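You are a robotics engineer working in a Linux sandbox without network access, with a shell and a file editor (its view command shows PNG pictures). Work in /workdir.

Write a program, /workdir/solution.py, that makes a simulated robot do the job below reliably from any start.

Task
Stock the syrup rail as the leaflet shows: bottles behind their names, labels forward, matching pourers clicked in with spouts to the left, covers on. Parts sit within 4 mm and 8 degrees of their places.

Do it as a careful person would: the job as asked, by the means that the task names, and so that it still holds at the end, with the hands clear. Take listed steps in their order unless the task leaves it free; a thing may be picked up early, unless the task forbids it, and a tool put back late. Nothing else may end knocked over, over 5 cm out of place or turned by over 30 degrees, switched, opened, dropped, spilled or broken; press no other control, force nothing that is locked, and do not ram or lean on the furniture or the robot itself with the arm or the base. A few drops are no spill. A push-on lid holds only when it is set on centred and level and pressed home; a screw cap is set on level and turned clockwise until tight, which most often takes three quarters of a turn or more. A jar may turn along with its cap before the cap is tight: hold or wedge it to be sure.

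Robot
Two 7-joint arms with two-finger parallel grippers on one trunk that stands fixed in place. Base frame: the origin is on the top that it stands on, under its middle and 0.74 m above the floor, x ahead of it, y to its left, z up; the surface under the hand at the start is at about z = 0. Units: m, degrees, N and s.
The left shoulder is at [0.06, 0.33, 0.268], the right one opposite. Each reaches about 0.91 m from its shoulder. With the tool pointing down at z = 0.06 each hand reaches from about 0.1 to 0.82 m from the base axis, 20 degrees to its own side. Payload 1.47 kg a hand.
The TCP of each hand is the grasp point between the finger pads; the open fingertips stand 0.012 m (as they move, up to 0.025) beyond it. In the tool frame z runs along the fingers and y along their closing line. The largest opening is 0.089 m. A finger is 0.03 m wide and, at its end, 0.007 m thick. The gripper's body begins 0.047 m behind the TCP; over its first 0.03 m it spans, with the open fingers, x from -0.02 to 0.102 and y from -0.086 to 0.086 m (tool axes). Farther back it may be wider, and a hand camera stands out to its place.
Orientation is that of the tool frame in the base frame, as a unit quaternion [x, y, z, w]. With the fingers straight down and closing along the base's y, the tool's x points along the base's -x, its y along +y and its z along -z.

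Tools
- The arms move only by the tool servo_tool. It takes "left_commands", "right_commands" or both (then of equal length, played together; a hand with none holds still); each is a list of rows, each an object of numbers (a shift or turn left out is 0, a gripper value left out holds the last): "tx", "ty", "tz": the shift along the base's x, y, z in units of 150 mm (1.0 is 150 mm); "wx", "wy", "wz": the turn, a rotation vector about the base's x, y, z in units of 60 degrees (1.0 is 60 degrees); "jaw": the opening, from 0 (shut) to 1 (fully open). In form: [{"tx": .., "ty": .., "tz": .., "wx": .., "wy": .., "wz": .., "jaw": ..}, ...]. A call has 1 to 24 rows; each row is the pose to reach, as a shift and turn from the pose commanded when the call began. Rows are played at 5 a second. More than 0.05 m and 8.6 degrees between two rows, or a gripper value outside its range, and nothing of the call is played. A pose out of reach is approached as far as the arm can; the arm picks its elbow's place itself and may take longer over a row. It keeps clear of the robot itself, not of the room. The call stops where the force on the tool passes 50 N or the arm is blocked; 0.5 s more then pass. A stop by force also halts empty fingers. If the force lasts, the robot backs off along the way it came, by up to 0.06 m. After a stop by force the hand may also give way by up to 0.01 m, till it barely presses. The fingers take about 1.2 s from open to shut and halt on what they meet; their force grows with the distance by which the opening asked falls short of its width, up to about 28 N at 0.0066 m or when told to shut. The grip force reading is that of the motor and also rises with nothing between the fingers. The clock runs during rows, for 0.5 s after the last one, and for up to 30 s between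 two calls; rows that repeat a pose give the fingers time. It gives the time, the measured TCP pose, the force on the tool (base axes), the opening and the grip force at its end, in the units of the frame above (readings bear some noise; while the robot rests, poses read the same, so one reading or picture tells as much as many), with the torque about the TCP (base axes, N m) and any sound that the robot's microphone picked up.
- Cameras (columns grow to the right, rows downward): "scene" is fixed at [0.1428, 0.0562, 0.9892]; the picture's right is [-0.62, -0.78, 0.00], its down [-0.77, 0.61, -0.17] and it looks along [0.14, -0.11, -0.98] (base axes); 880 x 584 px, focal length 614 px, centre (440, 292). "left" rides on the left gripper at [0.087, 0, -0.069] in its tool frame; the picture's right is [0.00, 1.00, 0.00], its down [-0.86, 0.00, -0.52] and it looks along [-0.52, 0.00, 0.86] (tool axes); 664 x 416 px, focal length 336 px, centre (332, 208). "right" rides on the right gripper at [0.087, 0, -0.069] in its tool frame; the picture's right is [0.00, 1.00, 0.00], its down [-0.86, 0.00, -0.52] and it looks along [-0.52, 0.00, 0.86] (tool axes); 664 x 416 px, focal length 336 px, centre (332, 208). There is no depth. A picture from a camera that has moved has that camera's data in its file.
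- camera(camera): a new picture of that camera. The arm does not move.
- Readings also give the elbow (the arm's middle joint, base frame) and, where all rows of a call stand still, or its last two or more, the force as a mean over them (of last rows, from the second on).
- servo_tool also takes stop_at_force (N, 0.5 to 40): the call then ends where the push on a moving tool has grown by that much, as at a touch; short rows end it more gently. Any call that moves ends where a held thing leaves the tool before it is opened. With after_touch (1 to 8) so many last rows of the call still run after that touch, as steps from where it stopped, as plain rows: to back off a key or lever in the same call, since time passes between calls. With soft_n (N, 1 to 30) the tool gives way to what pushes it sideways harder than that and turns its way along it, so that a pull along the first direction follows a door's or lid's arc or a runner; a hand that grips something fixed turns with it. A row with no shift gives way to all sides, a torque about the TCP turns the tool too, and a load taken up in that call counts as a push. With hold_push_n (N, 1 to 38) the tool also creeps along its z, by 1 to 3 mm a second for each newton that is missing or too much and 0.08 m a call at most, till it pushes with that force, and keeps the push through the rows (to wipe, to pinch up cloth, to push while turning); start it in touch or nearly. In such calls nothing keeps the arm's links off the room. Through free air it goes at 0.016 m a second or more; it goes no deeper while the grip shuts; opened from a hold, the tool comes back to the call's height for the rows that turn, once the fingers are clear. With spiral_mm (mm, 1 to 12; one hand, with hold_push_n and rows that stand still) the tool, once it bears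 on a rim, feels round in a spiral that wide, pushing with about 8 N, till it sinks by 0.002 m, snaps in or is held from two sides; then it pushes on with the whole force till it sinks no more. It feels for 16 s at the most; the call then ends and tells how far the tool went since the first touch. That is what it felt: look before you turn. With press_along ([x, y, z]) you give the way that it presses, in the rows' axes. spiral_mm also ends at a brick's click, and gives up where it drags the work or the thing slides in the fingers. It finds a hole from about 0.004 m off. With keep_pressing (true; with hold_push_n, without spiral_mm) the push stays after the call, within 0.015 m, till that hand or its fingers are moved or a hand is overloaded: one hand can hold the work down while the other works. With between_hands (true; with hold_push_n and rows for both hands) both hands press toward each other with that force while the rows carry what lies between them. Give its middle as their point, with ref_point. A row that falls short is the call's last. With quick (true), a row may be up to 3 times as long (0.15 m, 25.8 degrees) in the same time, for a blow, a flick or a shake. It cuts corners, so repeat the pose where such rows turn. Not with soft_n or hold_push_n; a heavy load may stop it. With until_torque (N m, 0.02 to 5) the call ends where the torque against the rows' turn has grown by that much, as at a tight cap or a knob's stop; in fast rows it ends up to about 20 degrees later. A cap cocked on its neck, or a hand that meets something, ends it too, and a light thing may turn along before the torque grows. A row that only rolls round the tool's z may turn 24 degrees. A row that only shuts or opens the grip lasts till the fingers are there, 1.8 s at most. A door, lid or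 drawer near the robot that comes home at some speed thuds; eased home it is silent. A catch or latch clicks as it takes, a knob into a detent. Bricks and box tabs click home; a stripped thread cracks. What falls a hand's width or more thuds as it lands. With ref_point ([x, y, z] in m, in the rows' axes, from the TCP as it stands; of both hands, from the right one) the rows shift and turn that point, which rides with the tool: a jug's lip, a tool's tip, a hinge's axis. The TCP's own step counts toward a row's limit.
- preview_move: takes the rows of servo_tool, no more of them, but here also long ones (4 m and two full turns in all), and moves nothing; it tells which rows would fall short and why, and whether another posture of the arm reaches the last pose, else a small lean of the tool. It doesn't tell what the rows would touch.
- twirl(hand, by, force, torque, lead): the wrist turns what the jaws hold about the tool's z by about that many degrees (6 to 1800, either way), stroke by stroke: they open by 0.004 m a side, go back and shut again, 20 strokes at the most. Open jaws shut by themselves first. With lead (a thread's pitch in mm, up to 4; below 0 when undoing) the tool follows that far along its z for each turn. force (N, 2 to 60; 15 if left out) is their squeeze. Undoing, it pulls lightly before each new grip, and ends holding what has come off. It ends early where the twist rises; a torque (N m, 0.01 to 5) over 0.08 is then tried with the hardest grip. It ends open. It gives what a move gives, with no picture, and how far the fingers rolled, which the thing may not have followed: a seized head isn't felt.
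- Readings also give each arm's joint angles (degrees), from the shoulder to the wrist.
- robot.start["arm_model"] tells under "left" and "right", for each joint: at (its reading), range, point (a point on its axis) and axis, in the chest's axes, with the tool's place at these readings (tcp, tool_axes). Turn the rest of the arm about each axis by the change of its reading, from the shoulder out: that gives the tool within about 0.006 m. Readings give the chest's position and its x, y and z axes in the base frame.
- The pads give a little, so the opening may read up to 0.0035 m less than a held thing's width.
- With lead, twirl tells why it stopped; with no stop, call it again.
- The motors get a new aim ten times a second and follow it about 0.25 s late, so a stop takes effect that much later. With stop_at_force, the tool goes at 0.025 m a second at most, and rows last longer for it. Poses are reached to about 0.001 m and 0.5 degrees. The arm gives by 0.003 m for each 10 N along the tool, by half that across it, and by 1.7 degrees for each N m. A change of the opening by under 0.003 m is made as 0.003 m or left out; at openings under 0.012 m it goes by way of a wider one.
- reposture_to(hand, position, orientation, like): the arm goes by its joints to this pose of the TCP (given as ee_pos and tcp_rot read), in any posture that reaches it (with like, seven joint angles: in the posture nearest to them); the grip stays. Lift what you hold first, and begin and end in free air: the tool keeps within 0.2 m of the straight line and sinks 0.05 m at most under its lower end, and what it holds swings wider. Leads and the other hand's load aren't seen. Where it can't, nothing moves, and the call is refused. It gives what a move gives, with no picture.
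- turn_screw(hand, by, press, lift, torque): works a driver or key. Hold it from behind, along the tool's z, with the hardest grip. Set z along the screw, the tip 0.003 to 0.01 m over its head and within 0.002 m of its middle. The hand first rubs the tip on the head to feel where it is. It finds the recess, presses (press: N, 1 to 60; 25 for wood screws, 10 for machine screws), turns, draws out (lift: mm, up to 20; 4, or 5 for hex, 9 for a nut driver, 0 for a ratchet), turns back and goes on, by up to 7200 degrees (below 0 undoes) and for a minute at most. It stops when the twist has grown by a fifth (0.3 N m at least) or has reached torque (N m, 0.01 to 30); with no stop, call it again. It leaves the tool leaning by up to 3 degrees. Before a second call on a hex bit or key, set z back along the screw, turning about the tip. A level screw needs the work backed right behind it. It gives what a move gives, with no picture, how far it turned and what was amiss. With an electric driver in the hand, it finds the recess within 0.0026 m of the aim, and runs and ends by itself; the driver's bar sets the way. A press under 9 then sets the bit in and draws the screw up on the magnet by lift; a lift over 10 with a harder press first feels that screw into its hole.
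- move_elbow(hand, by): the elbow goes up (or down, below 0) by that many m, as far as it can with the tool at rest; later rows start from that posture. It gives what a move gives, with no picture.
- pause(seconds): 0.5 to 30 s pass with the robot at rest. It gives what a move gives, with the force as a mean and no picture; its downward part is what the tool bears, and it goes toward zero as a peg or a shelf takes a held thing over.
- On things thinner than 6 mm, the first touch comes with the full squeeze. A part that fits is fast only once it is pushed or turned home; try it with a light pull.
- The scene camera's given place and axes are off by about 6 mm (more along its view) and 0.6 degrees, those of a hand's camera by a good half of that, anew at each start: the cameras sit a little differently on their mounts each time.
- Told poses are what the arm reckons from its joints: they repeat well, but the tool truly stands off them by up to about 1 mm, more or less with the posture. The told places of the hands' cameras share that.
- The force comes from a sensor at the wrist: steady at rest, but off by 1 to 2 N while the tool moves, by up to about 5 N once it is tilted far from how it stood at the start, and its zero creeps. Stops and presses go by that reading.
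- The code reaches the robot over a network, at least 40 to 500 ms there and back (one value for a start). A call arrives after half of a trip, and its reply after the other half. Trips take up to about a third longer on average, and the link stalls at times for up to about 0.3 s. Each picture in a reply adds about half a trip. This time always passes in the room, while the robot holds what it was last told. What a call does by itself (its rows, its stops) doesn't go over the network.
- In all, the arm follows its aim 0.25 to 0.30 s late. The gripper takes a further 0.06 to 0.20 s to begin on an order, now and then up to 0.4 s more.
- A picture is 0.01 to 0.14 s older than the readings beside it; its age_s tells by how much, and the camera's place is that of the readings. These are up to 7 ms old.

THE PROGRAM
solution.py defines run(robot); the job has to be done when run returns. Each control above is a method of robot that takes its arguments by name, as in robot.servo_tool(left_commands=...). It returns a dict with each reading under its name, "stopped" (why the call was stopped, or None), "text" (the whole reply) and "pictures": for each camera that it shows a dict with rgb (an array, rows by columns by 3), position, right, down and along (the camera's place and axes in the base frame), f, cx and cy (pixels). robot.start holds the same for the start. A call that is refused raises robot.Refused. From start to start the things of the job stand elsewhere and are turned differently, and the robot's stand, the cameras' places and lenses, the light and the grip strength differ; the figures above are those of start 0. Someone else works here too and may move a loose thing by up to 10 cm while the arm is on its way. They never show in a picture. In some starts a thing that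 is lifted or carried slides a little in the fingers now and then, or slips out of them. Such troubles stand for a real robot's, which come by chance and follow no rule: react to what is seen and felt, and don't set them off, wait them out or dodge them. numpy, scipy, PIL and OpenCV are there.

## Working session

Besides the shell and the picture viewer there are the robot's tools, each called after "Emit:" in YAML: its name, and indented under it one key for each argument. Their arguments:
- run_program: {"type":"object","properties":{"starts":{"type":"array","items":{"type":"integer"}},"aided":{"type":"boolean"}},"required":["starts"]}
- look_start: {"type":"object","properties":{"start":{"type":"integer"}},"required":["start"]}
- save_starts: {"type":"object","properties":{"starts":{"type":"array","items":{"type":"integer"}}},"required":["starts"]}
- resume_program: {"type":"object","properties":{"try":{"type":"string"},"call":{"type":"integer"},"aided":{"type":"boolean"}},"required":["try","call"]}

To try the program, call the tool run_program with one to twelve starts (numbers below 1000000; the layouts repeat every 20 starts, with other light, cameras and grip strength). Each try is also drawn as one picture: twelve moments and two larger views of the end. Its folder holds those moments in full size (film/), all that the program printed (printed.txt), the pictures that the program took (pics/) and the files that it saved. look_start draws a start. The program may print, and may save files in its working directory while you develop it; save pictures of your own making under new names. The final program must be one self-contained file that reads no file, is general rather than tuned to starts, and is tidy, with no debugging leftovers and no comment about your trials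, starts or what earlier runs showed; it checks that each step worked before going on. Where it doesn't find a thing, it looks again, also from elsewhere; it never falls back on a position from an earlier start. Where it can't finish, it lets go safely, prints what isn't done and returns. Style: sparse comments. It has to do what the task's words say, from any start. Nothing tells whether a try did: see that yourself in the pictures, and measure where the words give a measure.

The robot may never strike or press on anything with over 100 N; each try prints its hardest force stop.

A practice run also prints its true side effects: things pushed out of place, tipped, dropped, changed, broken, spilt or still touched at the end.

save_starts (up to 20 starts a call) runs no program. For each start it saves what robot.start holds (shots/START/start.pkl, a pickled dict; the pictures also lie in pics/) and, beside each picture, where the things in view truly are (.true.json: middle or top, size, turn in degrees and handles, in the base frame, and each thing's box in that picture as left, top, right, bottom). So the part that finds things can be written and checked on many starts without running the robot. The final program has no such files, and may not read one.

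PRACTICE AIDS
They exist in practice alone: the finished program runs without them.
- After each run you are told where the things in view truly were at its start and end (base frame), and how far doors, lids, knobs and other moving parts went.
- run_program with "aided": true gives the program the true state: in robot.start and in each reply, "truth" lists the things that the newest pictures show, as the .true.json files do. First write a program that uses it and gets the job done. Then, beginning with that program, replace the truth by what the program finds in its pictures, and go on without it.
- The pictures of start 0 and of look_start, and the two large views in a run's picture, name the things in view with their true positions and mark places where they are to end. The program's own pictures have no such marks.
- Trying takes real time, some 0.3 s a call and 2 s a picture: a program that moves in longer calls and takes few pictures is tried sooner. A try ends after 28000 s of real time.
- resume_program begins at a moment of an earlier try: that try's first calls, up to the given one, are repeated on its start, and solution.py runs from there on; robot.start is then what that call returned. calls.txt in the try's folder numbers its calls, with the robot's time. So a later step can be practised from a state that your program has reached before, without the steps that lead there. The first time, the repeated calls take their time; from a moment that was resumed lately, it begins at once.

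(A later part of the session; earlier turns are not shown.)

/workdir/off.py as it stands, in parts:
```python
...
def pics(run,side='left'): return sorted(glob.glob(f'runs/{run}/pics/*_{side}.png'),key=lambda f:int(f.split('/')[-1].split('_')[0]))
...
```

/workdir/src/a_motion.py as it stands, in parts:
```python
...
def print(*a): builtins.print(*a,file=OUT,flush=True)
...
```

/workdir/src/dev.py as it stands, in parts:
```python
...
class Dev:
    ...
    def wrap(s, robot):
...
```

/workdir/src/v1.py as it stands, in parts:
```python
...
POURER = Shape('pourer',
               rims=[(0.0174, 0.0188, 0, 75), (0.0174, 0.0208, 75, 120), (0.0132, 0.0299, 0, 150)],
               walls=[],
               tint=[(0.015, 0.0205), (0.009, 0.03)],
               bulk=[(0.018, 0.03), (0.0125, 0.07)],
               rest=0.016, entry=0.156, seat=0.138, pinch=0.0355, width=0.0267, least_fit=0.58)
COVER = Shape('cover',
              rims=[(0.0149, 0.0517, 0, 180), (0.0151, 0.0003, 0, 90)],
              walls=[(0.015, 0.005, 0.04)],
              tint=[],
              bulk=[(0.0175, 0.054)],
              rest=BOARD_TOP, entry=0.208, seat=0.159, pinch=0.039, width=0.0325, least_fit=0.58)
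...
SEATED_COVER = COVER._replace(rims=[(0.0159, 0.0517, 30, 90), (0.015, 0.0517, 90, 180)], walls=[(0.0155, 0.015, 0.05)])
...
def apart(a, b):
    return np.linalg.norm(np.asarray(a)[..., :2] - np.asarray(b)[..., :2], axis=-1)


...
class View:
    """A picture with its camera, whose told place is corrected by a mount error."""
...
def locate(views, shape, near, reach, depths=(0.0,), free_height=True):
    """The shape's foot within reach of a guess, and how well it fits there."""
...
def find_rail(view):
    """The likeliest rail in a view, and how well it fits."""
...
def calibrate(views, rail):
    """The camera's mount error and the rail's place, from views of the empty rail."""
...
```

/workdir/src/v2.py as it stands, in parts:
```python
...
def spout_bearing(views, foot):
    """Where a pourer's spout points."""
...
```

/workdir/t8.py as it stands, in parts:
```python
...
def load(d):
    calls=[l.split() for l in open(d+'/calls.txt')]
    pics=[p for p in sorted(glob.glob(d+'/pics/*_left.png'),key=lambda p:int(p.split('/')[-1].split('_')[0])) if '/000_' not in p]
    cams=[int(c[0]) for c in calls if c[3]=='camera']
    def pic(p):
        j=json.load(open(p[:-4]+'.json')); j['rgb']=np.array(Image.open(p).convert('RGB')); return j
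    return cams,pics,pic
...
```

Emit:
run_program:
  starts: [4012,4013,4014,4015,4016,4017,4018,4019,91162,264023,505561,773304]

```text
start 4012: the program ran to its end; ended at 725 s after 564 calls; force stops 0; side effects: none; picture: runs/064_start4012/film.png
truly, at the start (base frame, m): small honey bottle middle [0.203, -0.147, 0.08], turned -50.0 degrees; dust cover middle [0.26, -0.365, 0.039], turned -90.0 degrees; small grenadine bottle middle [0.211, -0.23, 0.08], turned -115.0 degrees; dust cover middle [0.272, -0.301, 0.039], turned -90.0 degrees; small mint bottle middle [0.211, 0.02, 0.08], turned -75.0 degrees; dust cover middle [0.33, -0.365, 0.039], turned -90.0 degrees; small violet bottle middle [0.201, -0.063, 0.08], turned -140.0 degrees; dust cover middle [0.342, -0.301, 0.039], turned -90.0 degrees; yellow pourer middle [0.324, 0.13, 0.051], turned -20.0 degrees; red pourer middle [0.266, 0.13, 0.051], turned 110.0 degrees; green pourer middle [0.382, 0.13, 0.051], turned -150.0 degrees; purple pourer middle [0.208, 0.13, 0.051], turned 40.0 degrees; syrup leaflet middle [0.575, -0.105, 0.133], turned -90.0 degrees; syrup rail middle [0.35, -0.105, 0.037], turned -90.0 degrees; pourer block middle [0.295, 0.13, 0.023], turned -90.0 degrees; black prep board middle [0.305, -0.105, 0.006], turned -90.0 degrees
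truly, at the end (base frame, m): small honey bottle middle [0.351, -0.001, 0.088], turned -90.0 degrees; dust cover middle [0.35, -0.211, 0.186], turned -78.0 degrees; small grenadine bottle middle [0.35, -0.069, 0.088], turned -91.0 degrees; dust cover middle [0.349, -0.069, 0.186], turned -72.0 degrees; small mint bottle middle [0.351, -0.141, 0.088], turned -91.0 degrees; dust cover middle [0.351, -0.14, 0.186], turned -79.0 degrees; small violet bottle middle [0.349, -0.211, 0.088], turned -91.0 degrees; dust cover middle [0.351, -0.001, 0.186], turned -73.0 degrees; yellow pourer middle [0.351, -0.001, 0.173], turned -86.0 degrees; red pourer middle [0.35, -0.069, 0.173], turned -92.0 degrees; green pourer middle [0.351, -0.141, 0.173], turned -89.0 degrees; purple pourer middle [0.349, -0.211, 0.173], turned -89.0 degrees; pourer block middle [0.295, 0.13, 0.023], turned -90.0 degrees

start 4013: the program ran to its end; ended at 977 s after 579 calls; force stops 0; side effects: none; picture: runs/064_start4013/film.png
truly, at the start (base frame, m): small honey bottle middle [0.203, -0.147, 0.08], turned -50.0 degrees; dust cover middle [0.26, -0.365, 0.039], turned -90.0 degrees; small grenadine bottle middle [0.211, -0.23, 0.08], turned -115.0 degrees; dust cover middle [0.272, -0.301, 0.039], turned -90.0 degrees; small mint bottle middle [0.211, 0.02, 0.08], turned -75.0 degrees; dust cover middle [0.33, -0.365, 0.039], turned -90.0 degrees; small violet bottle middle [0.201, -0.063, 0.08], turned -140.0 degrees; dust cover middle [0.342, -0.301, 0.039], turned -90.0 degrees; yellow pourer middle [0.324, 0.13, 0.051], turned -20.0 degrees; red pourer middle [0.266, 0.13, 0.051], turned 110.0 degrees; green pourer middle [0.382, 0.13, 0.051], turned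 -150.0 degrees; purple pourer middle [0.208, 0.13, 0.051], turned 40.0 degrees; pourer block middle [0.295, 0.13, 0.023], turned -90.0 degrees; syrup rail middle [0.35, -0.105, 0.037], turned -90.0 degrees; black prep board middle [0.305, -0.105, 0.006], turned -90.0 degrees; syrup leaflet middle [0.575, -0.105, 0.133], turned -90.0 degrees
truly, at the end (base frame, m): small honey bottle middle [0.351, -0.001, 0.088], turned -91.0 degrees; dust cover middle [0.35, -0.211, 0.186], turned -78.0 degrees; small grenadine bottle middle [0.351, -0.071, 0.088], turned -91.0 degrees; dust cover middle [0.351, -0.142, 0.186], turned -77.0 degrees; small mint bottle middle [0.351, -0.141, 0.088], turned -92.0 degrees; dust cover middle [0.351, -0.071, 0.186], turned -76.0 degrees; small violet bottle middle [0.35, -0.211, 0.088], turned -90.0 degrees; dust cover middle [0.351, -0.001, 0.186], turned -73.0 degrees; yellow pourer middle [0.351, -0.001, 0.173], turned -90.0 degrees; red pourer middle [0.351, -0.071, 0.173], turned -92.0 degrees; green pourer middle [0.351, -0.141, 0.173], turned -89.0 degrees; purple pourer middle [0.35, -0.211, 0.173], turned -88.0 degrees; pourer block middle [0.295, 0.13, 0.023], turned -90.0 degrees

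start 4014: the program ran to its end; ended at 900 s after 613 calls; force stops 0; side effects: none; picture: runs/064_start4014/film.png
truly, at the start (base frame, m): small honey bottle middle [0.203, -0.147, 0.08], turned -50.0 degrees; dust cover middle [0.26, -0.365, 0.039], turned -90.0 degrees; small grenadine bottle middle [0.211, -0.23, 0.08], turned -115.0 degrees; dust cover middle [0.272, -0.301, 0.039], turned -90.0 degrees; small mint bottle middle [0.211, 0.02, 0.08], turned -75.0 degrees; dust cover middle [0.33, -0.365, 0.039], turned -90.0 degrees; small violet bottle middle [0.201, -0.063, 0.08], turned -140.0 degrees; dust cover middle [0.342, -0.301, 0.039], turned -90.0 degrees; yellow pourer middle [0.324, 0.13, 0.051], turned -20.0 degrees; red pourer middle [0.266, 0.13, 0.051], turned 110.0 degrees; green pourer middle [0.382, 0.13, 0.051], turned -150.0 degrees; purple pourer middle [0.208, 0.13, 0.051], turned 40.0 degrees; pourer block middle [0.295, 0.13, 0.023], turned -90.0 degrees; syrup rail middle [0.35, -0.105, 0.037], turned -90.0 degrees; black prep board middle [0.305, -0.105, 0.006], turned -90.0 degrees; syrup leaflet middle [0.575, -0.105, 0.133], turned -90.0 degrees
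truly, at the end (base frame, m): small honey bottle middle [0.35, -0.001, 0.088], turned -90.0 degrees; dust cover middle [0.351, -0.211, 0.186], turned -77.0 degrees; small grenadine bottle middle [0.351, -0.07, 0.088], turned -91.0 degrees; dust cover middle [0.35, -0.139, 0.186], turned -76.0 degrees; small mint bottle middle [0.35, -0.139, 0.088], turned -90.0 degrees; dust cover middle [0.35, -0.071, 0.186], turned -68.0 degrees; small violet bottle middle [0.351, -0.21, 0.088], turned -89.0 degrees; dust cover middle [0.35, -0.001, 0.186], turned -73.0 degrees; yellow pourer middle [0.35, -0.001, 0.173], turned -90.0 degrees; red pourer middle [0.351, -0.07, 0.173], turned -93.0 degrees; green pourer middle [0.35, -0.139, 0.173], turned -91.0 degrees; purple pourer middle [0.351, -0.21, 0.173], turned -90.0 degrees; pourer block middle [0.295, 0.13, 0.023], turned -90.0 degrees

start 4015: the program ran to its end; ended at 748 s after 558 calls; force stops 0; side effects: none; picture: runs/064_start4015/film.png
truly, at the start (base frame, m): small honey bottle middle [0.203, -0.147, 0.08], turned -50.0 degrees; dust cover middle [0.26, -0.365, 0.039], turned -90.0 degrees; small grenadine bottle middle [0.211, -0.23, 0.08], turned -115.0 degrees; dust cover middle [0.272, -0.301, 0.039], turned -90.0 degrees; small mint bottle middle [0.211, 0.02, 0.08], turned -75.0 degrees; dust cover middle [0.33, -0.365, 0.039], turned -90.0 degrees; small violet bottle middle [0.201, -0.063, 0.08], turned -140.0 degrees; dust cover middle [0.342, -0.301, 0.039], turned -90.0 degrees; yellow pourer middle [0.324, 0.13, 0.051], turned -20.0 degrees; red pourer middle [0.266, 0.13, 0.051], turned 110.0 degrees; green pourer middle [0.382, 0.13, 0.051], turned -150.0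 degrees; purple pourer middle [0.208, 0.13, 0.051], turned 40.0 degrees; pourer block middle [0.295, 0.13, 0.023], turned -90.0 degrees; syrup rail middle [0.35, -0.105, 0.037], turned -90.0 degrees; black prep board middle [0.305, -0.105, 0.006], turned -90.0 degrees; syrup leaflet middle [0.575, -0.105, 0.133], turned -90.0 degrees
truly, at the end (base frame, m): small honey bottle middle [0.35, 0.0, 0.088], turned -90.0 degrees; dust cover middle [0.349, -0.21, 0.186], turned -78.0 degrees; small grenadine bottle middle [0.349, -0.071, 0.088], turned -91.0 degrees; dust cover middle [0.349, -0.141, 0.186], turned -77.0 degrees; small mint bottle middle [0.349, -0.141, 0.088], turned -91.0 degrees; dust cover middle [0.349, -0.071, 0.186], turned -76.0 degrees; small violet bottle middle [0.349, -0.211, 0.088], turned -89.0 degrees; dust cover middle [0.349, 0.0, 0.186], turned -80.0 degrees; yellow pourer middle [0.35, 0.0, 0.173], turned -89.0 degrees; red pourer middle [0.349, -0.071, 0.173], turned -88.0 degrees; green pourer middle [0.349, -0.141, 0.173], turned -90.0 degrees; purple pourer middle [0.349, -0.211, 0.173], turned -89.0 degrees; pourer block middle [0.295, 0.13, 0.023], turned -90.0 degrees

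start 4016: the program ran to its end; ended at 1225 s after 846 calls; force stops 0; side effects: none; picture: runs/064_start4016/film.png
truly, at the start (base frame, m): small honey bottle middle [0.203, -0.147, 0.08], turned -50.0 degrees; dust cover middle [0.26, -0.365, 0.039], turned -90.0 degrees; small grenadine bottle middle [0.211, -0.23, 0.08], turned -115.0 degrees; dust cover middle [0.272, -0.301, 0.039], turned -90.0 degrees; small mint bottle middle [0.211, 0.02, 0.08], turned -75.0 degrees; dust cover middle [0.33, -0.365, 0.039], turned -90.0 degrees; small violet bottle middle [0.201, -0.063, 0.08], turned -140.0 degrees; dust cover middle [0.342, -0.301, 0.039], turned -90.0 degrees; yellow pourer middle [0.324, 0.13, 0.051], turned -20.0 degrees; red pourer middle [0.266, 0.13, 0.051], turned 110.0 degrees; green pourer middle [0.382, 0.13, 0.051], turned -150.0 degrees; purple pourer middle [0.208, 0.13, 0.051], turned 40.0 degrees; syrup leaflet middle [0.575, -0.105, 0.133], turned -90.0 degrees; syrup rail middle [0.35, -0.105, 0.037], turned -90.0 degrees; black prep board middle [0.305, -0.105, 0.006], turned -90.0 degrees; pourer block middle [0.295, 0.13, 0.023], turned -90.0 degrees
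truly, at the end (base frame, m): small honey bottle middle [0.349, 0.0, 0.088], turned -88.0 degrees; dust cover middle [0.349, -0.212, 0.186], turned -78.0 degrees; small grenadine bottle middle [0.349, -0.071, 0.088], turned -90.0 degrees; dust cover middle [0.349, -0.071, 0.186], turned -72.0 degrees; small mint bottle middle [0.349, -0.141, 0.088], turned -91.0 degrees; dust cover middle [0.349, 0.0, 0.186], turned -135.0 degrees; small violet bottle middle [0.349, -0.211, 0.088], turned -89.0 degrees; dust cover middle [0.349, -0.141, 0.186], turned -84.0 degrees; yellow pourer middle [0.349, 0.0, 0.173], turned -91.0 degrees; red pourer middle [0.349, -0.071, 0.173], turned -90.0 degrees; green pourer middle [0.349, -0.141, 0.173], turned -89.0 degrees; purple pourer middle [0.349, -0.211, 0.173], turned -89.0 degrees; pourer block middle [0.295, 0.13, 0.023], turned -90.0 degrees

start 4017: the program ran to its end; ended at 862 s after 619 calls; force stops 0; side effects: none; picture: runs/064_start4017/film.png
truly, at the start (base frame, m): small honey bottle middle [0.203, -0.147, 0.08], turned -50.0 degrees; dust cover middle [0.26, -0.365, 0.039], turned -90.0 degrees; small grenadine bottle middle [0.211, -0.23, 0.08], turned -115.0 degrees; dust cover middle [0.272, -0.301, 0.039], turned -90.0 degrees; small mint bottle middle [0.211, 0.02, 0.08], turned -75.0 degrees; dust cover middle [0.33, -0.365, 0.039], turned -90.0 degrees; small violet bottle middle [0.201, -0.063, 0.08], turned -140.0 degrees; dust cover middle [0.342, -0.301, 0.039], turned -90.0 degrees; yellow pourer middle [0.324, 0.13, 0.051], turned -20.0 degrees; red pourer middle [0.266, 0.13, 0.051], turned 110.0 degrees; green pourer middle [0.382, 0.13, 0.051], turned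 -150.0 degrees; purple pourer middle [0.208, 0.13, 0.051], turned 40.0 degrees; syrup leaflet middle [0.575, -0.105, 0.133], turned -90.0 degrees; syrup rail middle [0.35, -0.105, 0.037], turned -90.0 degrees; pourer block middle [0.295, 0.13, 0.023], turned -90.0 degrees; black prep board middle [0.305, -0.105, 0.006], turned -90.0 degrees
truly, at the end (base frame, m): small honey bottle middle [0.35, -0.001, 0.088], turned -91.0 degrees; dust cover middle [0.349, -0.209, 0.186], turned -77.0 degrees; small grenadine bottle middle [0.349, -0.07, 0.088], turned -91.0 degrees; dust cover middle [0.35, -0.001, 0.186], turned -66.0 degrees; small mint bottle middle [0.349, -0.141, 0.088], turned -91.0 degrees; dust cover middle [0.349, -0.14, 0.186], turned -82.0 degrees; small violet bottle middle [0.349, -0.21, 0.088], turned -91.0 degrees; dust cover middle [0.349, -0.069, 0.186], turned -75.0 degrees; yellow pourer middle [0.35, -0.001, 0.173], turned -90.0 degrees; red pourer middle [0.349, -0.07, 0.173], turned -88.0 degrees; green pourer middle [0.349, -0.141, 0.173], turned -91.0 degrees; purple pourer middle [0.349, -0.21, 0.173], turned -91.0 degrees; pourer block middle [0.295, 0.13, 0.023], turned -90.0 degrees

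start 4018: the program ran to its end; ended at 802 s after 579 calls; force stops 0; side effects: none; picture: runs/064_start4018/film.png
truly, at the start (base frame, m): small honey bottle middle [0.203, -0.147, 0.08], turned -50.0 degrees; dust cover middle [0.26, -0.365, 0.039], turned -90.0 degrees; small grenadine bottle middle [0.211, -0.23, 0.08], turned -115.0 degrees; dust cover middle [0.272, -0.301, 0.039], turned -90.0 degrees; small mint bottle middle [0.211, 0.02, 0.08], turned -75.0 degrees; dust cover middle [0.33, -0.365, 0.039], turned -90.0 degrees; small violet bottle middle [0.201, -0.063, 0.08], turned -140.0 degrees; dust cover middle [0.342, -0.301, 0.039], turned -90.0 degrees; yellow pourer middle [0.324, 0.13, 0.051], turned -20.0 degrees; red pourer middle [0.266, 0.13, 0.051], turned 110.0 degrees; green pourer middle [0.382, 0.13, 0.051], turned -150.0 degrees; purple pourer middle [0.208, 0.13, 0.051], turned 40.0 degrees; pourer block middle [0.295, 0.13, 0.023], turned -90.0 degrees; syrup rail middle [0.35, -0.105, 0.037], turned -90.0 degrees; syrup leaflet middle [0.575, -0.105, 0.133], turned -90.0 degrees; black prep board middle [0.305, -0.105, 0.006], turned -90.0 degrees
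truly, at the end (base frame, m): small honey bottle middle [0.349, -0.001, 0.088], turned -90.0 degrees; dust cover middle [0.349, -0.21, 0.186], turned -78.0 degrees; small grenadine bottle middle [0.351, -0.071, 0.088], turned -91.0 degrees; dust cover middle [0.349, -0.139, 0.186], turned -76.0 degrees; small mint bottle middle [0.349, -0.14, 0.088], turned -90.0 degrees; dust cover middle [0.351, -0.071, 0.186], turned -75.0 degrees; small violet bottle middle [0.349, -0.211, 0.088], turned -88.0 degrees; dust cover middle [0.349, -0.001, 0.186], turned -73.0 degrees; yellow pourer middle [0.349, -0.001, 0.173], turned -88.0 degrees; red pourer middle [0.351, -0.071, 0.173], turned -90.0 degrees; green pourer middle [0.349, -0.14, 0.173], turned -89.0 degrees; purple pourer middle [0.349, -0.211, 0.173], turned -89.0 degrees; pourer block middle [0.295, 0.13, 0.023], turned -90.0 degrees

start 4019: the program ran to its end; ended at 934 s after 623 calls; force stops 0; side effects: none; picture: runs/064_start4019/film.png
truly, at the start (base frame, m): small honey bottle middle [0.203, -0.147, 0.08], turned -50.0 degrees; dust cover middle [0.26, -0.365, 0.039], turned -90.0 degrees; small grenadine bottle middle [0.211, -0.23, 0.08], turned -115.0 degrees; dust cover middle [0.272, -0.301, 0.039], turned -90.0 degrees; small mint bottle middle [0.211, 0.02, 0.08], turned -75.0 degrees; dust cover middle [0.33, -0.365, 0.039], turned -90.0 degrees; small violet bottle middle [0.201, -0.063, 0.08], turned -140.0 degrees; dust cover middle [0.342, -0.301, 0.039], turned -90.0 degrees; yellow pourer middle [0.324, 0.13, 0.051], turned -20.0 degrees; red pourer middle [0.266, 0.13, 0.051], turned 110.0 degrees; green pourer middle [0.382, 0.13, 0.051], turned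 -150.0 degrees; purple pourer middle [0.208, 0.13, 0.051], turned 40.0 degrees; syrup rail middle [0.35, -0.105, 0.037], turned -90.0 degrees; pourer block middle [0.295, 0.13, 0.023], turned -90.0 degrees; syrup leaflet middle [0.575, -0.105, 0.133], turned -90.0 degrees; black prep board middle [0.305, -0.105, 0.006], turned -90.0 degrees
truly, at the end (base frame, m): small honey bottle middle [0.351, -0.001, 0.088], turned -91.0 degrees; dust cover middle [0.351, -0.21, 0.186], turned -77.0 degrees; small grenadine bottle middle [0.351, -0.071, 0.088], turned -88.0 degrees; dust cover middle [0.351, -0.071, 0.186], turned -72.0 degrees; small mint bottle middle [0.35, -0.141, 0.088], turned -92.0 degrees; dust cover middle [0.35, -0.141, 0.186], turned -80.0 degrees; small violet bottle middle [0.351, -0.21, 0.088], turned -89.0 degrees; dust cover middle [0.351, -0.001, 0.186], turned -73.0 degrees; yellow pourer middle [0.351, -0.001, 0.173], turned -91.0 degrees; red pourer middle [0.351, -0.071, 0.173], turned -90.0 degrees; green pourer middle [0.35, -0.141, 0.173], turned -91.0 degrees; purple pourer middle [0.351, -0.21, 0.173], turned -88.0 degrees; pourer block middle [0.295, 0.13, 0.023], turned -90.0 degrees

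start 91162: the program ran to its end; ended at 883 s after 623 calls; force stops 0; side effects: none; picture: runs/064_start91162/film.png
truly, at the start (base frame, m): small honey bottle middle [0.217, -0.158, 0.08], turned -123.0 degrees; dust cover middle [0.259, -0.381, 0.039], turned -52.0 degrees; small grenadine bottle middle [0.224, -0.234, 0.08], turned -99.0 degrees; dust cover middle [0.272, -0.301, 0.039], turned -90.0 degrees; small mint bottle middle [0.231, 0.023, 0.08], turned 43.0 degrees; dust cover middle [0.322, -0.382, 0.039], turned -57.0 degrees; small violet bottle middle [0.201, -0.063, 0.08], turned -140.0 degrees; dust cover middle [0.342, -0.301, 0.039], turned -90.0 degrees; yellow pourer middle [0.324, 0.13, 0.051], turned -20.0 degrees; red pourer middle [0.266, 0.13, 0.051], turned 110.0 degrees; green pourer middle [0.382, 0.13, 0.051], turned -150.0 degrees; purple pourer middle [0.208, 0.13, 0.051], turned 40.0 degrees; syrup leaflet middle [0.575, -0.105, 0.133], turned -90.0 degrees; syrup rail middle [0.35, -0.105, 0.037], turned -90.0 degrees; pourer block middle [0.295, 0.13, 0.023], turned -90.0 degrees; black prep board middle [0.305, -0.105, 0.006], turned -90.0 degrees
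truly, at the end (base frame, m): small honey bottle middle [0.351, -0.001, 0.088], turned -92.0 degrees; dust cover middle [0.35, -0.211, 0.186], turned -40.0 degrees; small grenadine bottle middle [0.351, -0.071, 0.088], turned -91.0 degrees; dust cover middle [0.351, -0.072, 0.186], turned -73.0 degrees; small mint bottle middle [0.35, -0.141, 0.088], turned -88.0 degrees; dust cover middle [0.35, -0.141, 0.186], turned -65.0 degrees; small violet bottle middle [0.35, -0.211, 0.088], turned -88.0 degrees; dust cover middle [0.351, -0.001, 0.186], turned -73.0 degrees; yellow pourer middle [0.351, -0.001, 0.173], turned -90.0 degrees; red pourer middle [0.351, -0.071, 0.173], turned -90.0 degrees; green pourer middle [0.35, -0.141, 0.173], turned -89.0 degrees; purple pourer middle [0.35, -0.211, 0.173], turned -88.0 degrees; pourer block middle [0.294, 0.13, 0.023], turned -90.0 degrees

start 264023: the program ran to its end; ended at 760 s after 598 calls; force stops 0; side effects: none; picture: runs/064_start264023/film.png
truly, at the start (base frame, m): small honey bottle middle [0.203, -0.147, 0.08], turned -50.0 degrees; dust cover middle [0.26, -0.365, 0.039], turned -90.0 degrees; small grenadine bottle middle [0.194, -0.232, 0.08], turned -139.0 degrees; dust cover middle [0.272, -0.301, 0.039], turned -90.0 degrees; small mint bottle middle [0.2, 0.04, 0.08], turned 14.0 degrees; dust cover middle [0.33, -0.365, 0.039], turned -90.0 degrees; small violet bottle middle [0.201, -0.063, 0.08], turned -140.0 degrees; dust cover middle [0.327, -0.293, 0.039], turned 36.0 degrees; yellow pourer middle [0.324, 0.13, 0.051], turned -20.0 degrees; red pourer middle [0.266, 0.13, 0.051], turned 110.0 degrees; green pourer middle [0.382, 0.13, 0.051], turned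 -150.0 degrees; purple pourer middle [0.208, 0.13, 0.051], turned 40.0 degrees; syrup leaflet middle [0.575, -0.105, 0.133], turned -90.0 degrees; syrup rail middle [0.35, -0.105, 0.037], turned -90.0 degrees; pourer block middle [0.295, 0.13, 0.023], turned -90.0 degrees; black prep board middle [0.305, -0.105, 0.006], turned -90.0 degrees
truly, at the end (base frame, m): small honey bottle middle [0.35, -0.001, 0.088], turned -91.0 degrees; dust cover middle [0.351, -0.211, 0.186], turned -77.0 degrees; small grenadine bottle middle [0.35, -0.071, 0.088], turned -90.0 degrees; dust cover middle [0.35, -0.141, 0.186], turned -77.0 degrees; small mint bottle middle [0.35, -0.141, 0.088], turned -90.0 degrees; dust cover middle [0.35, -0.071, 0.186], turned -82.0 degrees; small violet bottle middle [0.351, -0.211, 0.088], turned -89.0 degrees; dust cover middle [0.35, -0.002, 0.186], turned 54.0 degrees; yellow pourer middle [0.35, -0.001, 0.173], turned -89.0 degrees; red pourer middle [0.35, -0.071, 0.173], turned -91.0 degrees; green pourer middle [0.35, -0.141, 0.173], turned -91.0 degrees; purple pourer middle [0.351, -0.211, 0.173], turned -91.0 degrees; pourer block middle [0.295, 0.131, 0.023], turned -90.0 degrees

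start 505561: the program ran to its end; ended at 782 s after 597 calls; force stops 0; side effects: none; picture: runs/064_start505561/film.png
truly, at the start (base frame, m): small honey bottle middle [0.253, -0.097, 0.08], turned -50.0 degrees; dust cover middle [0.303, -0.321, 0.039], turned -123.0 degrees; small grenadine bottle middle [0.261, -0.18, 0.08], turned -115.0 degrees; dust cover middle [0.322, -0.251, 0.039], turned -90.0 degrees; small mint bottle middle [0.261, 0.07, 0.08], turned -75.0 degrees; dust cover middle [0.38, -0.315, 0.039], turned -90.0 degrees; small violet bottle middle [0.251, -0.013, 0.08], turned -140.0 degrees; dust cover middle [0.392, -0.251, 0.039], turned -90.0 degrees; yellow pourer middle [0.374, 0.18, 0.051], turned -20.0 degrees; red pourer middle [0.316, 0.18, 0.051], turned 110.0 degrees; green pourer middle [0.432, 0.18, 0.051], turned -150.0 degrees; purple pourer middle [0.258, 0.18, 0.051], turned 40.0 degrees; pourer block middle [0.345, 0.18, 0.023], turned -90.0 degrees; syrup rail middle [0.4, -0.055, 0.037], turned -90.0 degrees; syrup leaflet middle [0.625, -0.055, 0.133], turned -90.0 degrees; black prep board middle [0.355, -0.055, 0.006], turned -90.0 degrees
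truly, at the end (base frame, m): small honey bottle middle [0.401, 0.049, 0.088], turned -91.0 degrees; small grenadine bottle middle [0.4, -0.021, 0.088], turned -88.0 degrees; dust cover middle [0.402, -0.091, 0.186], turned -69.0 degrees; small mint bottle middle [0.401, -0.091, 0.088], turned -91.0 degrees; dust cover middle [0.4, -0.161, 0.186], turned -73.0 degrees; small violet bottle middle [0.401, -0.161, 0.088], turned -90.0 degrees; green pourer middle [0.401, -0.091, 0.173], turned -91.0 degrees; purple pourer middle [0.401, -0.161, 0.173], turned -92.0 degrees; pourer block middle [0.345, 0.18, 0.023], turned -90.0 degrees

start 773304: the program ran to its end; ended at 768 s after 629 calls; force stops 0; side effects: none; picture: runs/064_start773304/film.png
truly, at the start (base frame, m): small honey bottle middle [0.253, -0.147, 0.08], turned -50.0 degrees; dust cover middle [0.31, -0.365, 0.039], turned -90.0 degrees; small grenadine bottle middle [0.261, -0.23, 0.08], turned -115.0 degrees; dust cover middle [0.322, -0.301, 0.039], turned -90.0 degrees; small mint bottle middle [0.261, 0.02, 0.08], turned -75.0 degrees; dust cover middle [0.38, -0.365, 0.039], turned -90.0 degrees; small violet bottle middle [0.251, -0.063, 0.08], turned -140.0 degrees; dust cover middle [0.392, -0.301, 0.039], turned -90.0 degrees; yellow pourer middle [0.374, 0.13, 0.051], turned -20.0 degrees; red pourer middle [0.316, 0.13, 0.051], turned 110.0 degrees; green pourer middle [0.432, 0.13, 0.051], turned -150.0 degrees; purple pourer middle [0.258, 0.13, 0.051], turned 40.0 degrees; syrup rail middle [0.4, -0.105, 0.037], turned -90.0 degrees; syrup leaflet middle [0.625, -0.105, 0.133], turned -90.0 degrees; black prep board middle [0.355, -0.105, 0.006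], turned -90.0 degrees; pourer block middle [0.345, 0.13, 0.023], turned -90.0 degrees
truly, at the end (base frame, m): small honey bottle middle [0.399, -0.001, 0.088], turned -91.0 degrees; dust cover middle [0.401, -0.21, 0.186], turned -77.0 degrees; small grenadine bottle middle [0.401, -0.07, 0.088], turned -89.0 degrees; dust cover middle [0.4, -0.07, 0.186], turned -73.0 degrees; small mint bottle middle [0.401, -0.141, 0.088], turned -92.0 degrees; dust cover middle [0.401, -0.141, 0.186], turned -89.0 degrees; small violet bottle middle [0.401, -0.21, 0.088], turned -92.0 degrees; dust cover middle [0.4, -0.001, 0.186], turned -77.0 degrees; yellow pourer middle [0.399, -0.001, 0.173], turned -90.0 degrees; red pourer middle [0.401, -0.07, 0.173], turned -90.0 degrees; green pourer middle [0.401, -0.141, 0.173], turned -90.0 degrees; purple pourer middle [0.401, -0.21, 0.173], turned -92.0 degrees; pourer block middle [0.345, 0.13, 0.023], turned -90.0 degrees
```

```bash
cd /workdir && for d in runs/064_*; do n=$(grep -c reposture_to $d/calls.txt); echo -n "${d#runs/064_start}:$((n-1))$(cat $d/printed.txt | head -c 200) "; done; echo
cat > t9.py <<'E'
import sys
from t8 import *
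from PIL import ImageDraw
d=sys.argv[1]; cams,pics,pic=load(d)
views=[View(pic(p),np.zeros(6)) for p in pics[:4]]
rail,fit=find_rail(views[0]); mount,rail=calibrate(views,rail)
show=[]
for slot in range(4):
    hole=rail.hole(slot); P=np.r_[hole[:2],POURER.seat]; C=np.r_[hole[:2],COVER.seat]
    near=[i for i in range(len(pics)) if apart(pic(pics[i])['position'],hole)<0.13 and pic(pics[i])['position'][2]>0.3]
    good=[];cov=[]
    for i in near:
        v=View(pic(pics[i]),mount); f,fit=locate([v],POURER,P,.003,free_height=False)
        if fit>.7 and apart(f,P)<.003: good.append((i,v))
        f,fit=locate([v],SEATED_COVER,C,.002,free_height=False)
        if fit>.5: cov.append((i,fit,apart(f,C)))
    pair=[(a,b) for a,b in zip(good,good[1:]) if b[0]==a[0]+1 and apart(a[1].position,b[1].position)>.08][-1]
    vs=[pair[0][1],pair[1][1]]; f,_=locate(vs,POURER,P,.003,(-.003,0,.003))
    print(slot,'pourer off',(f-P)*1e3,'spout error',round(wrap(spout_bearing(vs,f)-rail.turn-90),1),'calls',cams[pair[0][0]],'cover',[(cams[i],round(a,2),round(b*1e3,1)) for i,a,b in cov])
    show.append(cov[0][0])
im=Image.new('RGB',(1000,626))
for k,i in enumerate(show): im.paste(Image.open(pics[i]).resize((500,313)),((k%2)*500,(k//2)*313))
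im.save(sys.argv[2])
E
python3 t9.py runs/064_start505561 v/chk505561.png
python3 trouble.py v/tr4.png 063_start4003 063_start4004 063_start4009 $(for d in runs/064_*; do [ $(grep -c reposture_to $d/calls.txt) -gt 1 ] && [ $d != runs/064_start4016 ] && echo ${d#runs/}; done); python3 trouble.py v/tr5.png 064_start4016
```

```text
264023:0 4012:0 4013:0 4014:1 4015:0 4016:16 4017:2 4018:1 4019:1 505561:0 773304:2 91162:1 
0 pourer off [ 1.608 -0.641 -2.68 ] spout error -0.1 calls 314 cover [(497, 0.63, np.float64(3.5))]
1 pourer off [ 1.452 -0.885 -1.146] spout error -3.0 calls 490 cover [(530, 0.67, np.float64(2.1))]
2 pourer off [ 1.276 -0.756 -0.9  ] spout error -2.1 calls 523 cover [(563, 0.66, np.float64(2.5))]
3 pourer off [ 0.401 -0.672 -0.942] spout error -2.5 calls 556 cover [(596, 0.64, np.float64(1.7))]
24
24
```

View /workdir/v/chk505561.png

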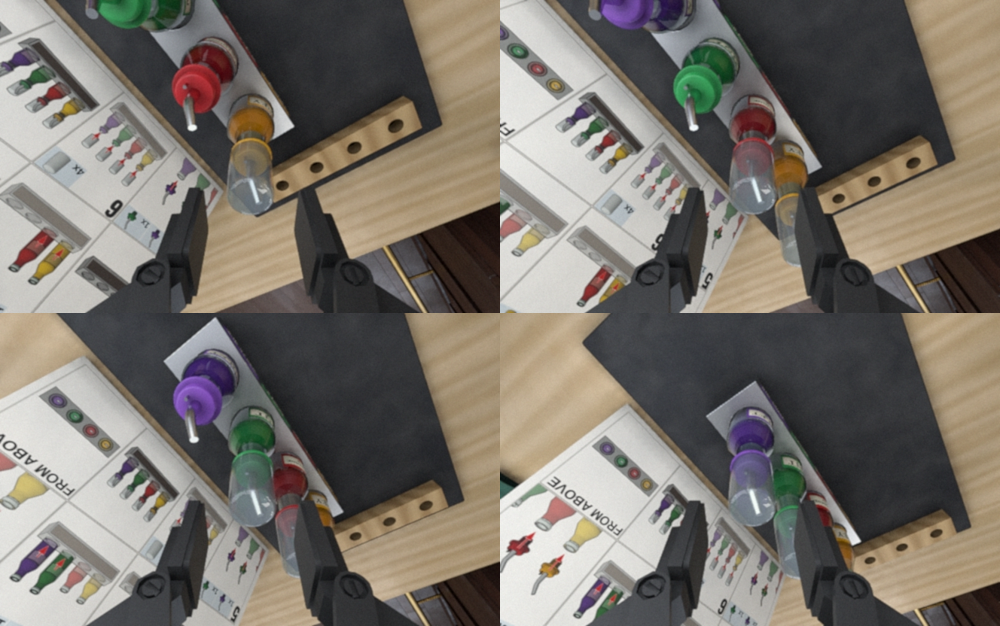

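View /workdir/v/tr4.png

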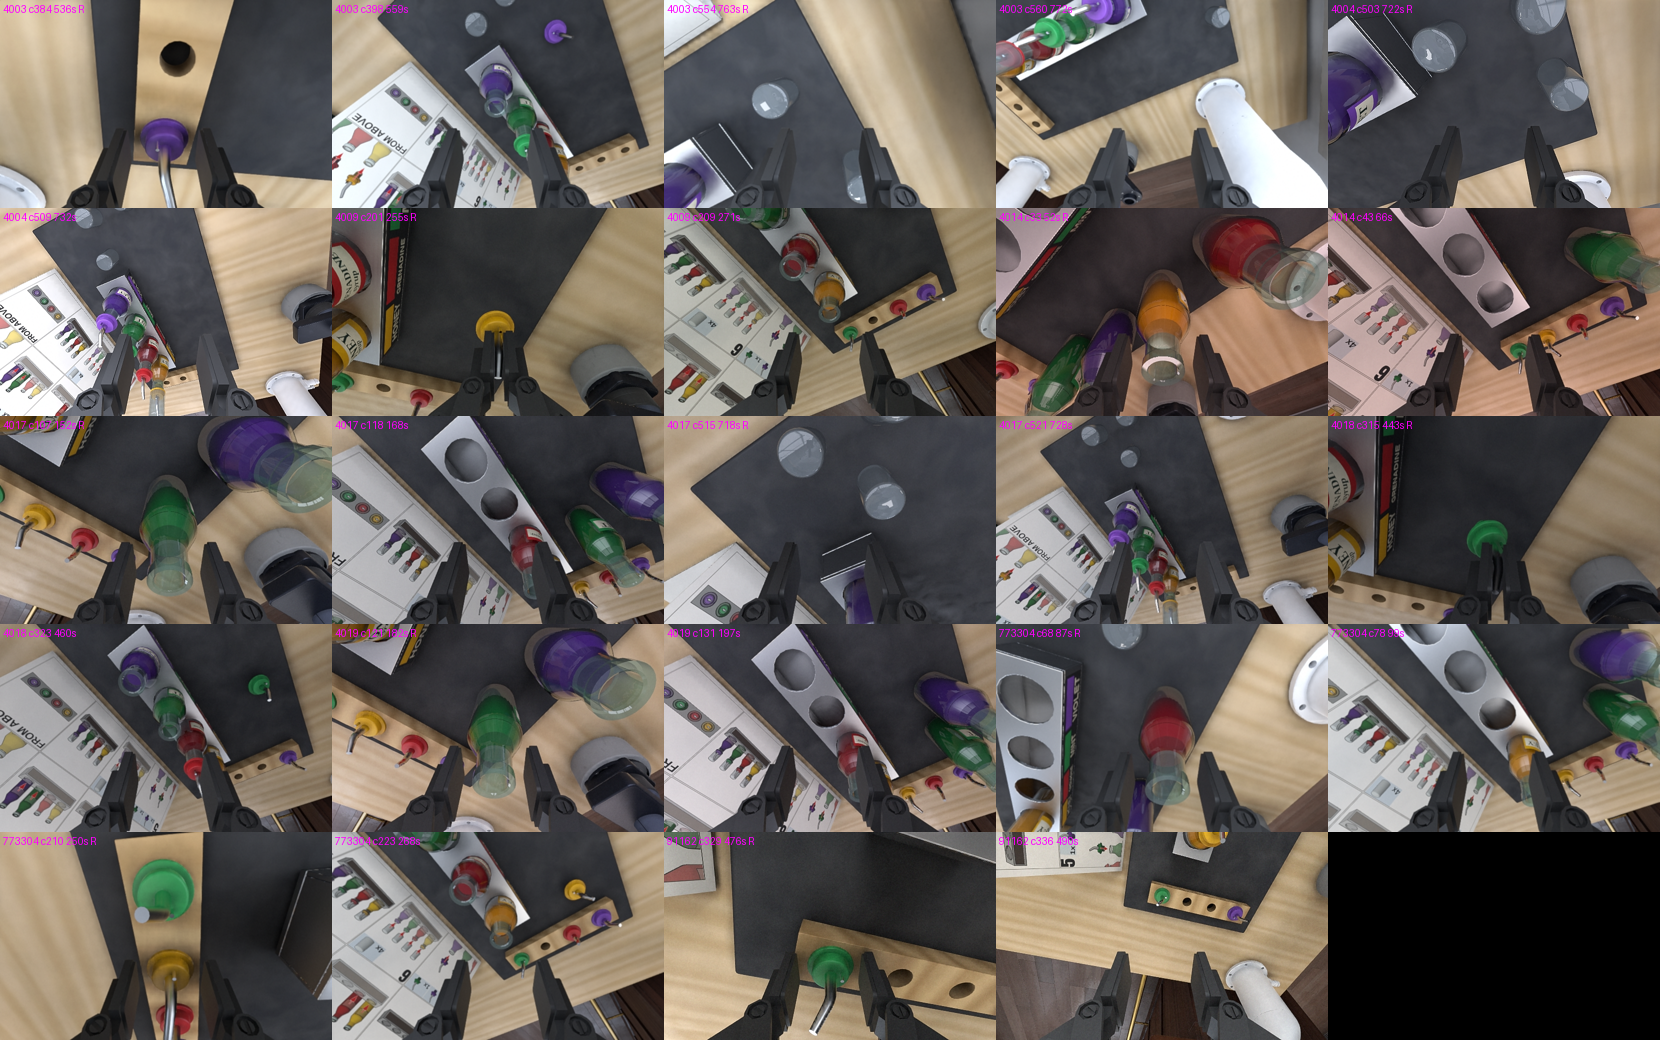

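View /workdir/v/tr5.png

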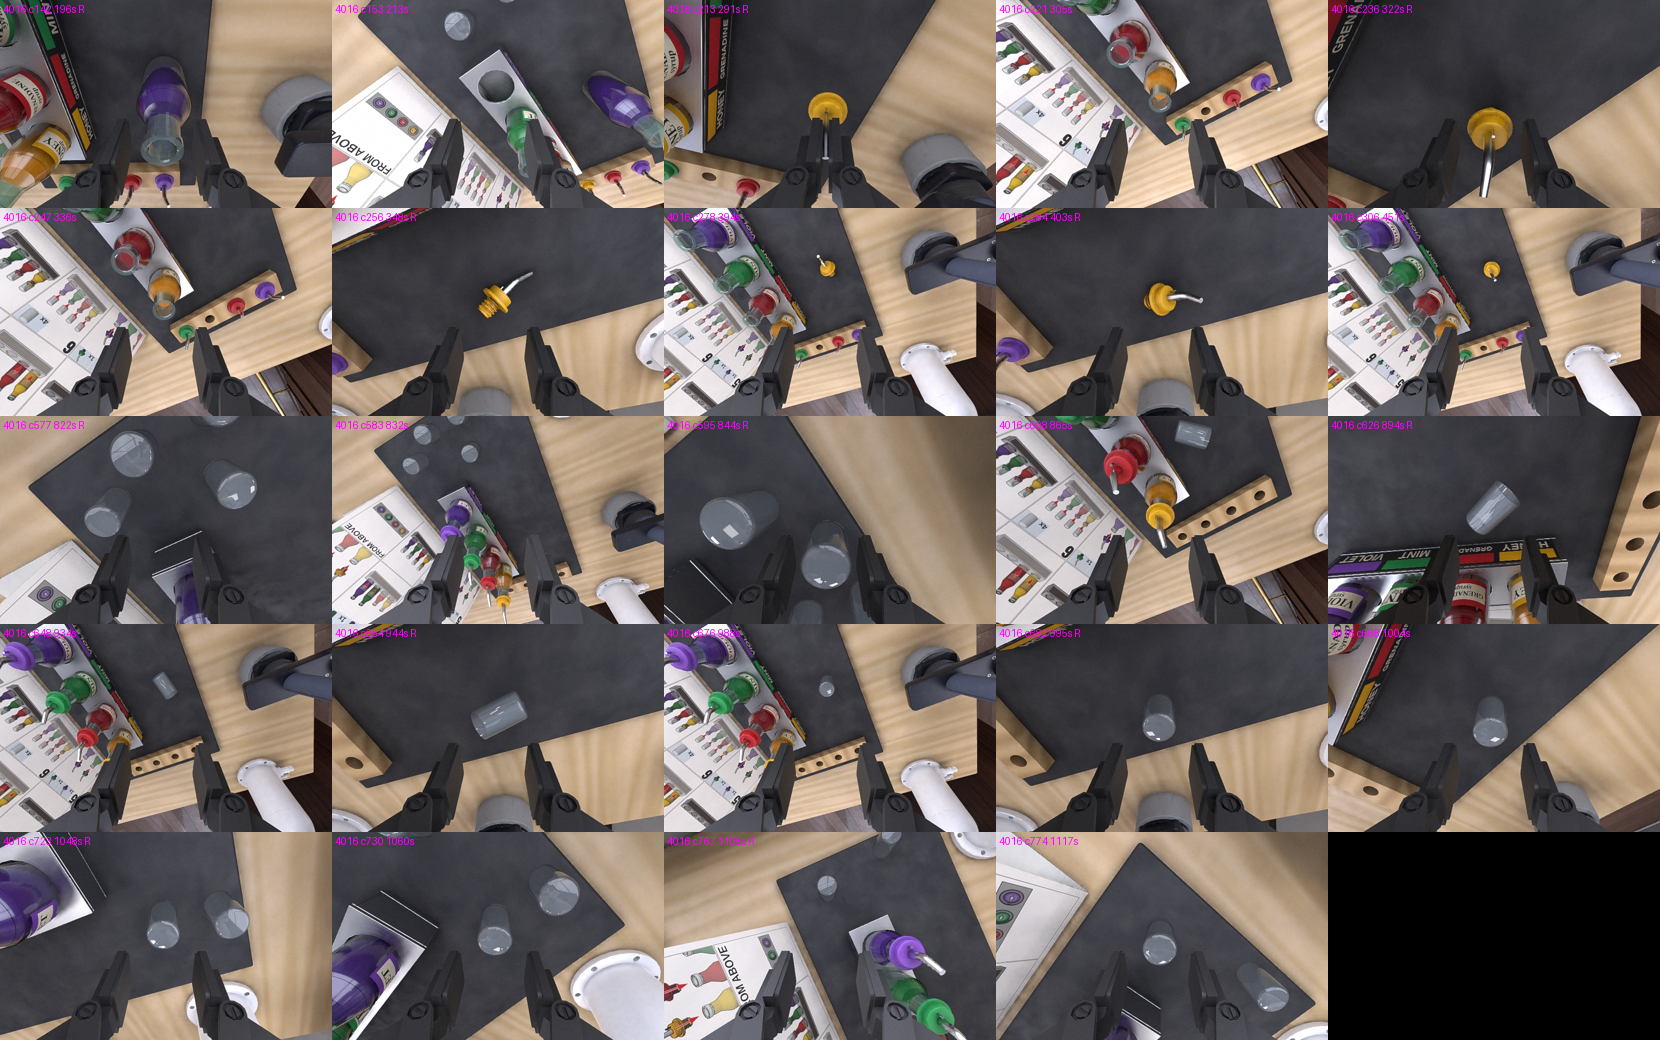

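```bash
cd /workdir && python3 - <<'E'
import glob
for s in ('4003','4004','4009','4014','4016','4017','4018','4019','773304','91162'):
    d=glob.glob(f'runs/06[34]_start{s}')[0]
    c=[l.split() for l in open(d+'/calls.txt')]
    rep=[i for i,x in enumerate(c) if x[3]=='reposture_to'][1:]
    for r in rep[:3]:
        k=max(i for i in range(r) if c[i][3]=='camera')
        print(s,c[k][0],' '.join(f"{c[i][3][0]}{float(c[i][1])-float(c[i-1][1]):.1f}" for i in range(k+1,r+1)))
E
cmp solution.py final_v3.py && cmp solution.py runs/064_start4012/solution.py && echo same; python3 -c "import solution" && wc -l solution.py
```

```text
4003 384 s1.7 p0.3 s1.1 p0.2 s1.7 s2.8 s3.6 s2.1 s1.7 s1.2 r3.4
4003 554 s1.2 s3.1 r2.3
4004 503 s1.2 s3.2 r2.1
4009 201 s0.9 s2.8 s1.6 s3.4 r3.5
4014 33 s1.9 p0.4 s1.2 s0.7 s1.9 s2.6 r1.7
4016 142 s1.7 p0.3 s1.1 s1.1 s1.9 s1.7 s2.5 r2.3
4016 213 s1.2 s2.5 s1.5 s3.5 r1.7
4016 236 s1.7 p0.3 s1.2 p0.2 s1.3 s1.7 s3.0 r1.5
4017 107 s1.8 p0.3 s1.1 s1.1 s1.9 s1.8 s2.5 r1.9
4017 515 s1.1 s3.2 r2.3
4018 315 s1.9 s2.9 s1.5 s3.5 r3.5
4019 121 s1.9 p0.4 s1.2 s1.0 s1.8 s2.6 r1.8
773304 68 s1.5 p0.2 s1.0 s0.7 s1.6 s2.4 r1.9
773304 210 s1.9 p0.2 s1.1 p0.1 s1.6 s2.0 s1.5 s1.6 s2.8 r2.0
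91162 329 s1.8 s1.7 s3.8 r3.8
same
1407 solution.py
```

```bash
cd /workdir && cmp solution.py final_v3.py && echo identical && python3 -m py_compile solution.py && echo compiles && wc -l solution.py && grep -nE "open\(|truth|pickle|imread|imwrite|np\.load|np\.save|DEV" solution.py | head
```

```text
identical
compiles
1407 solution.py
```

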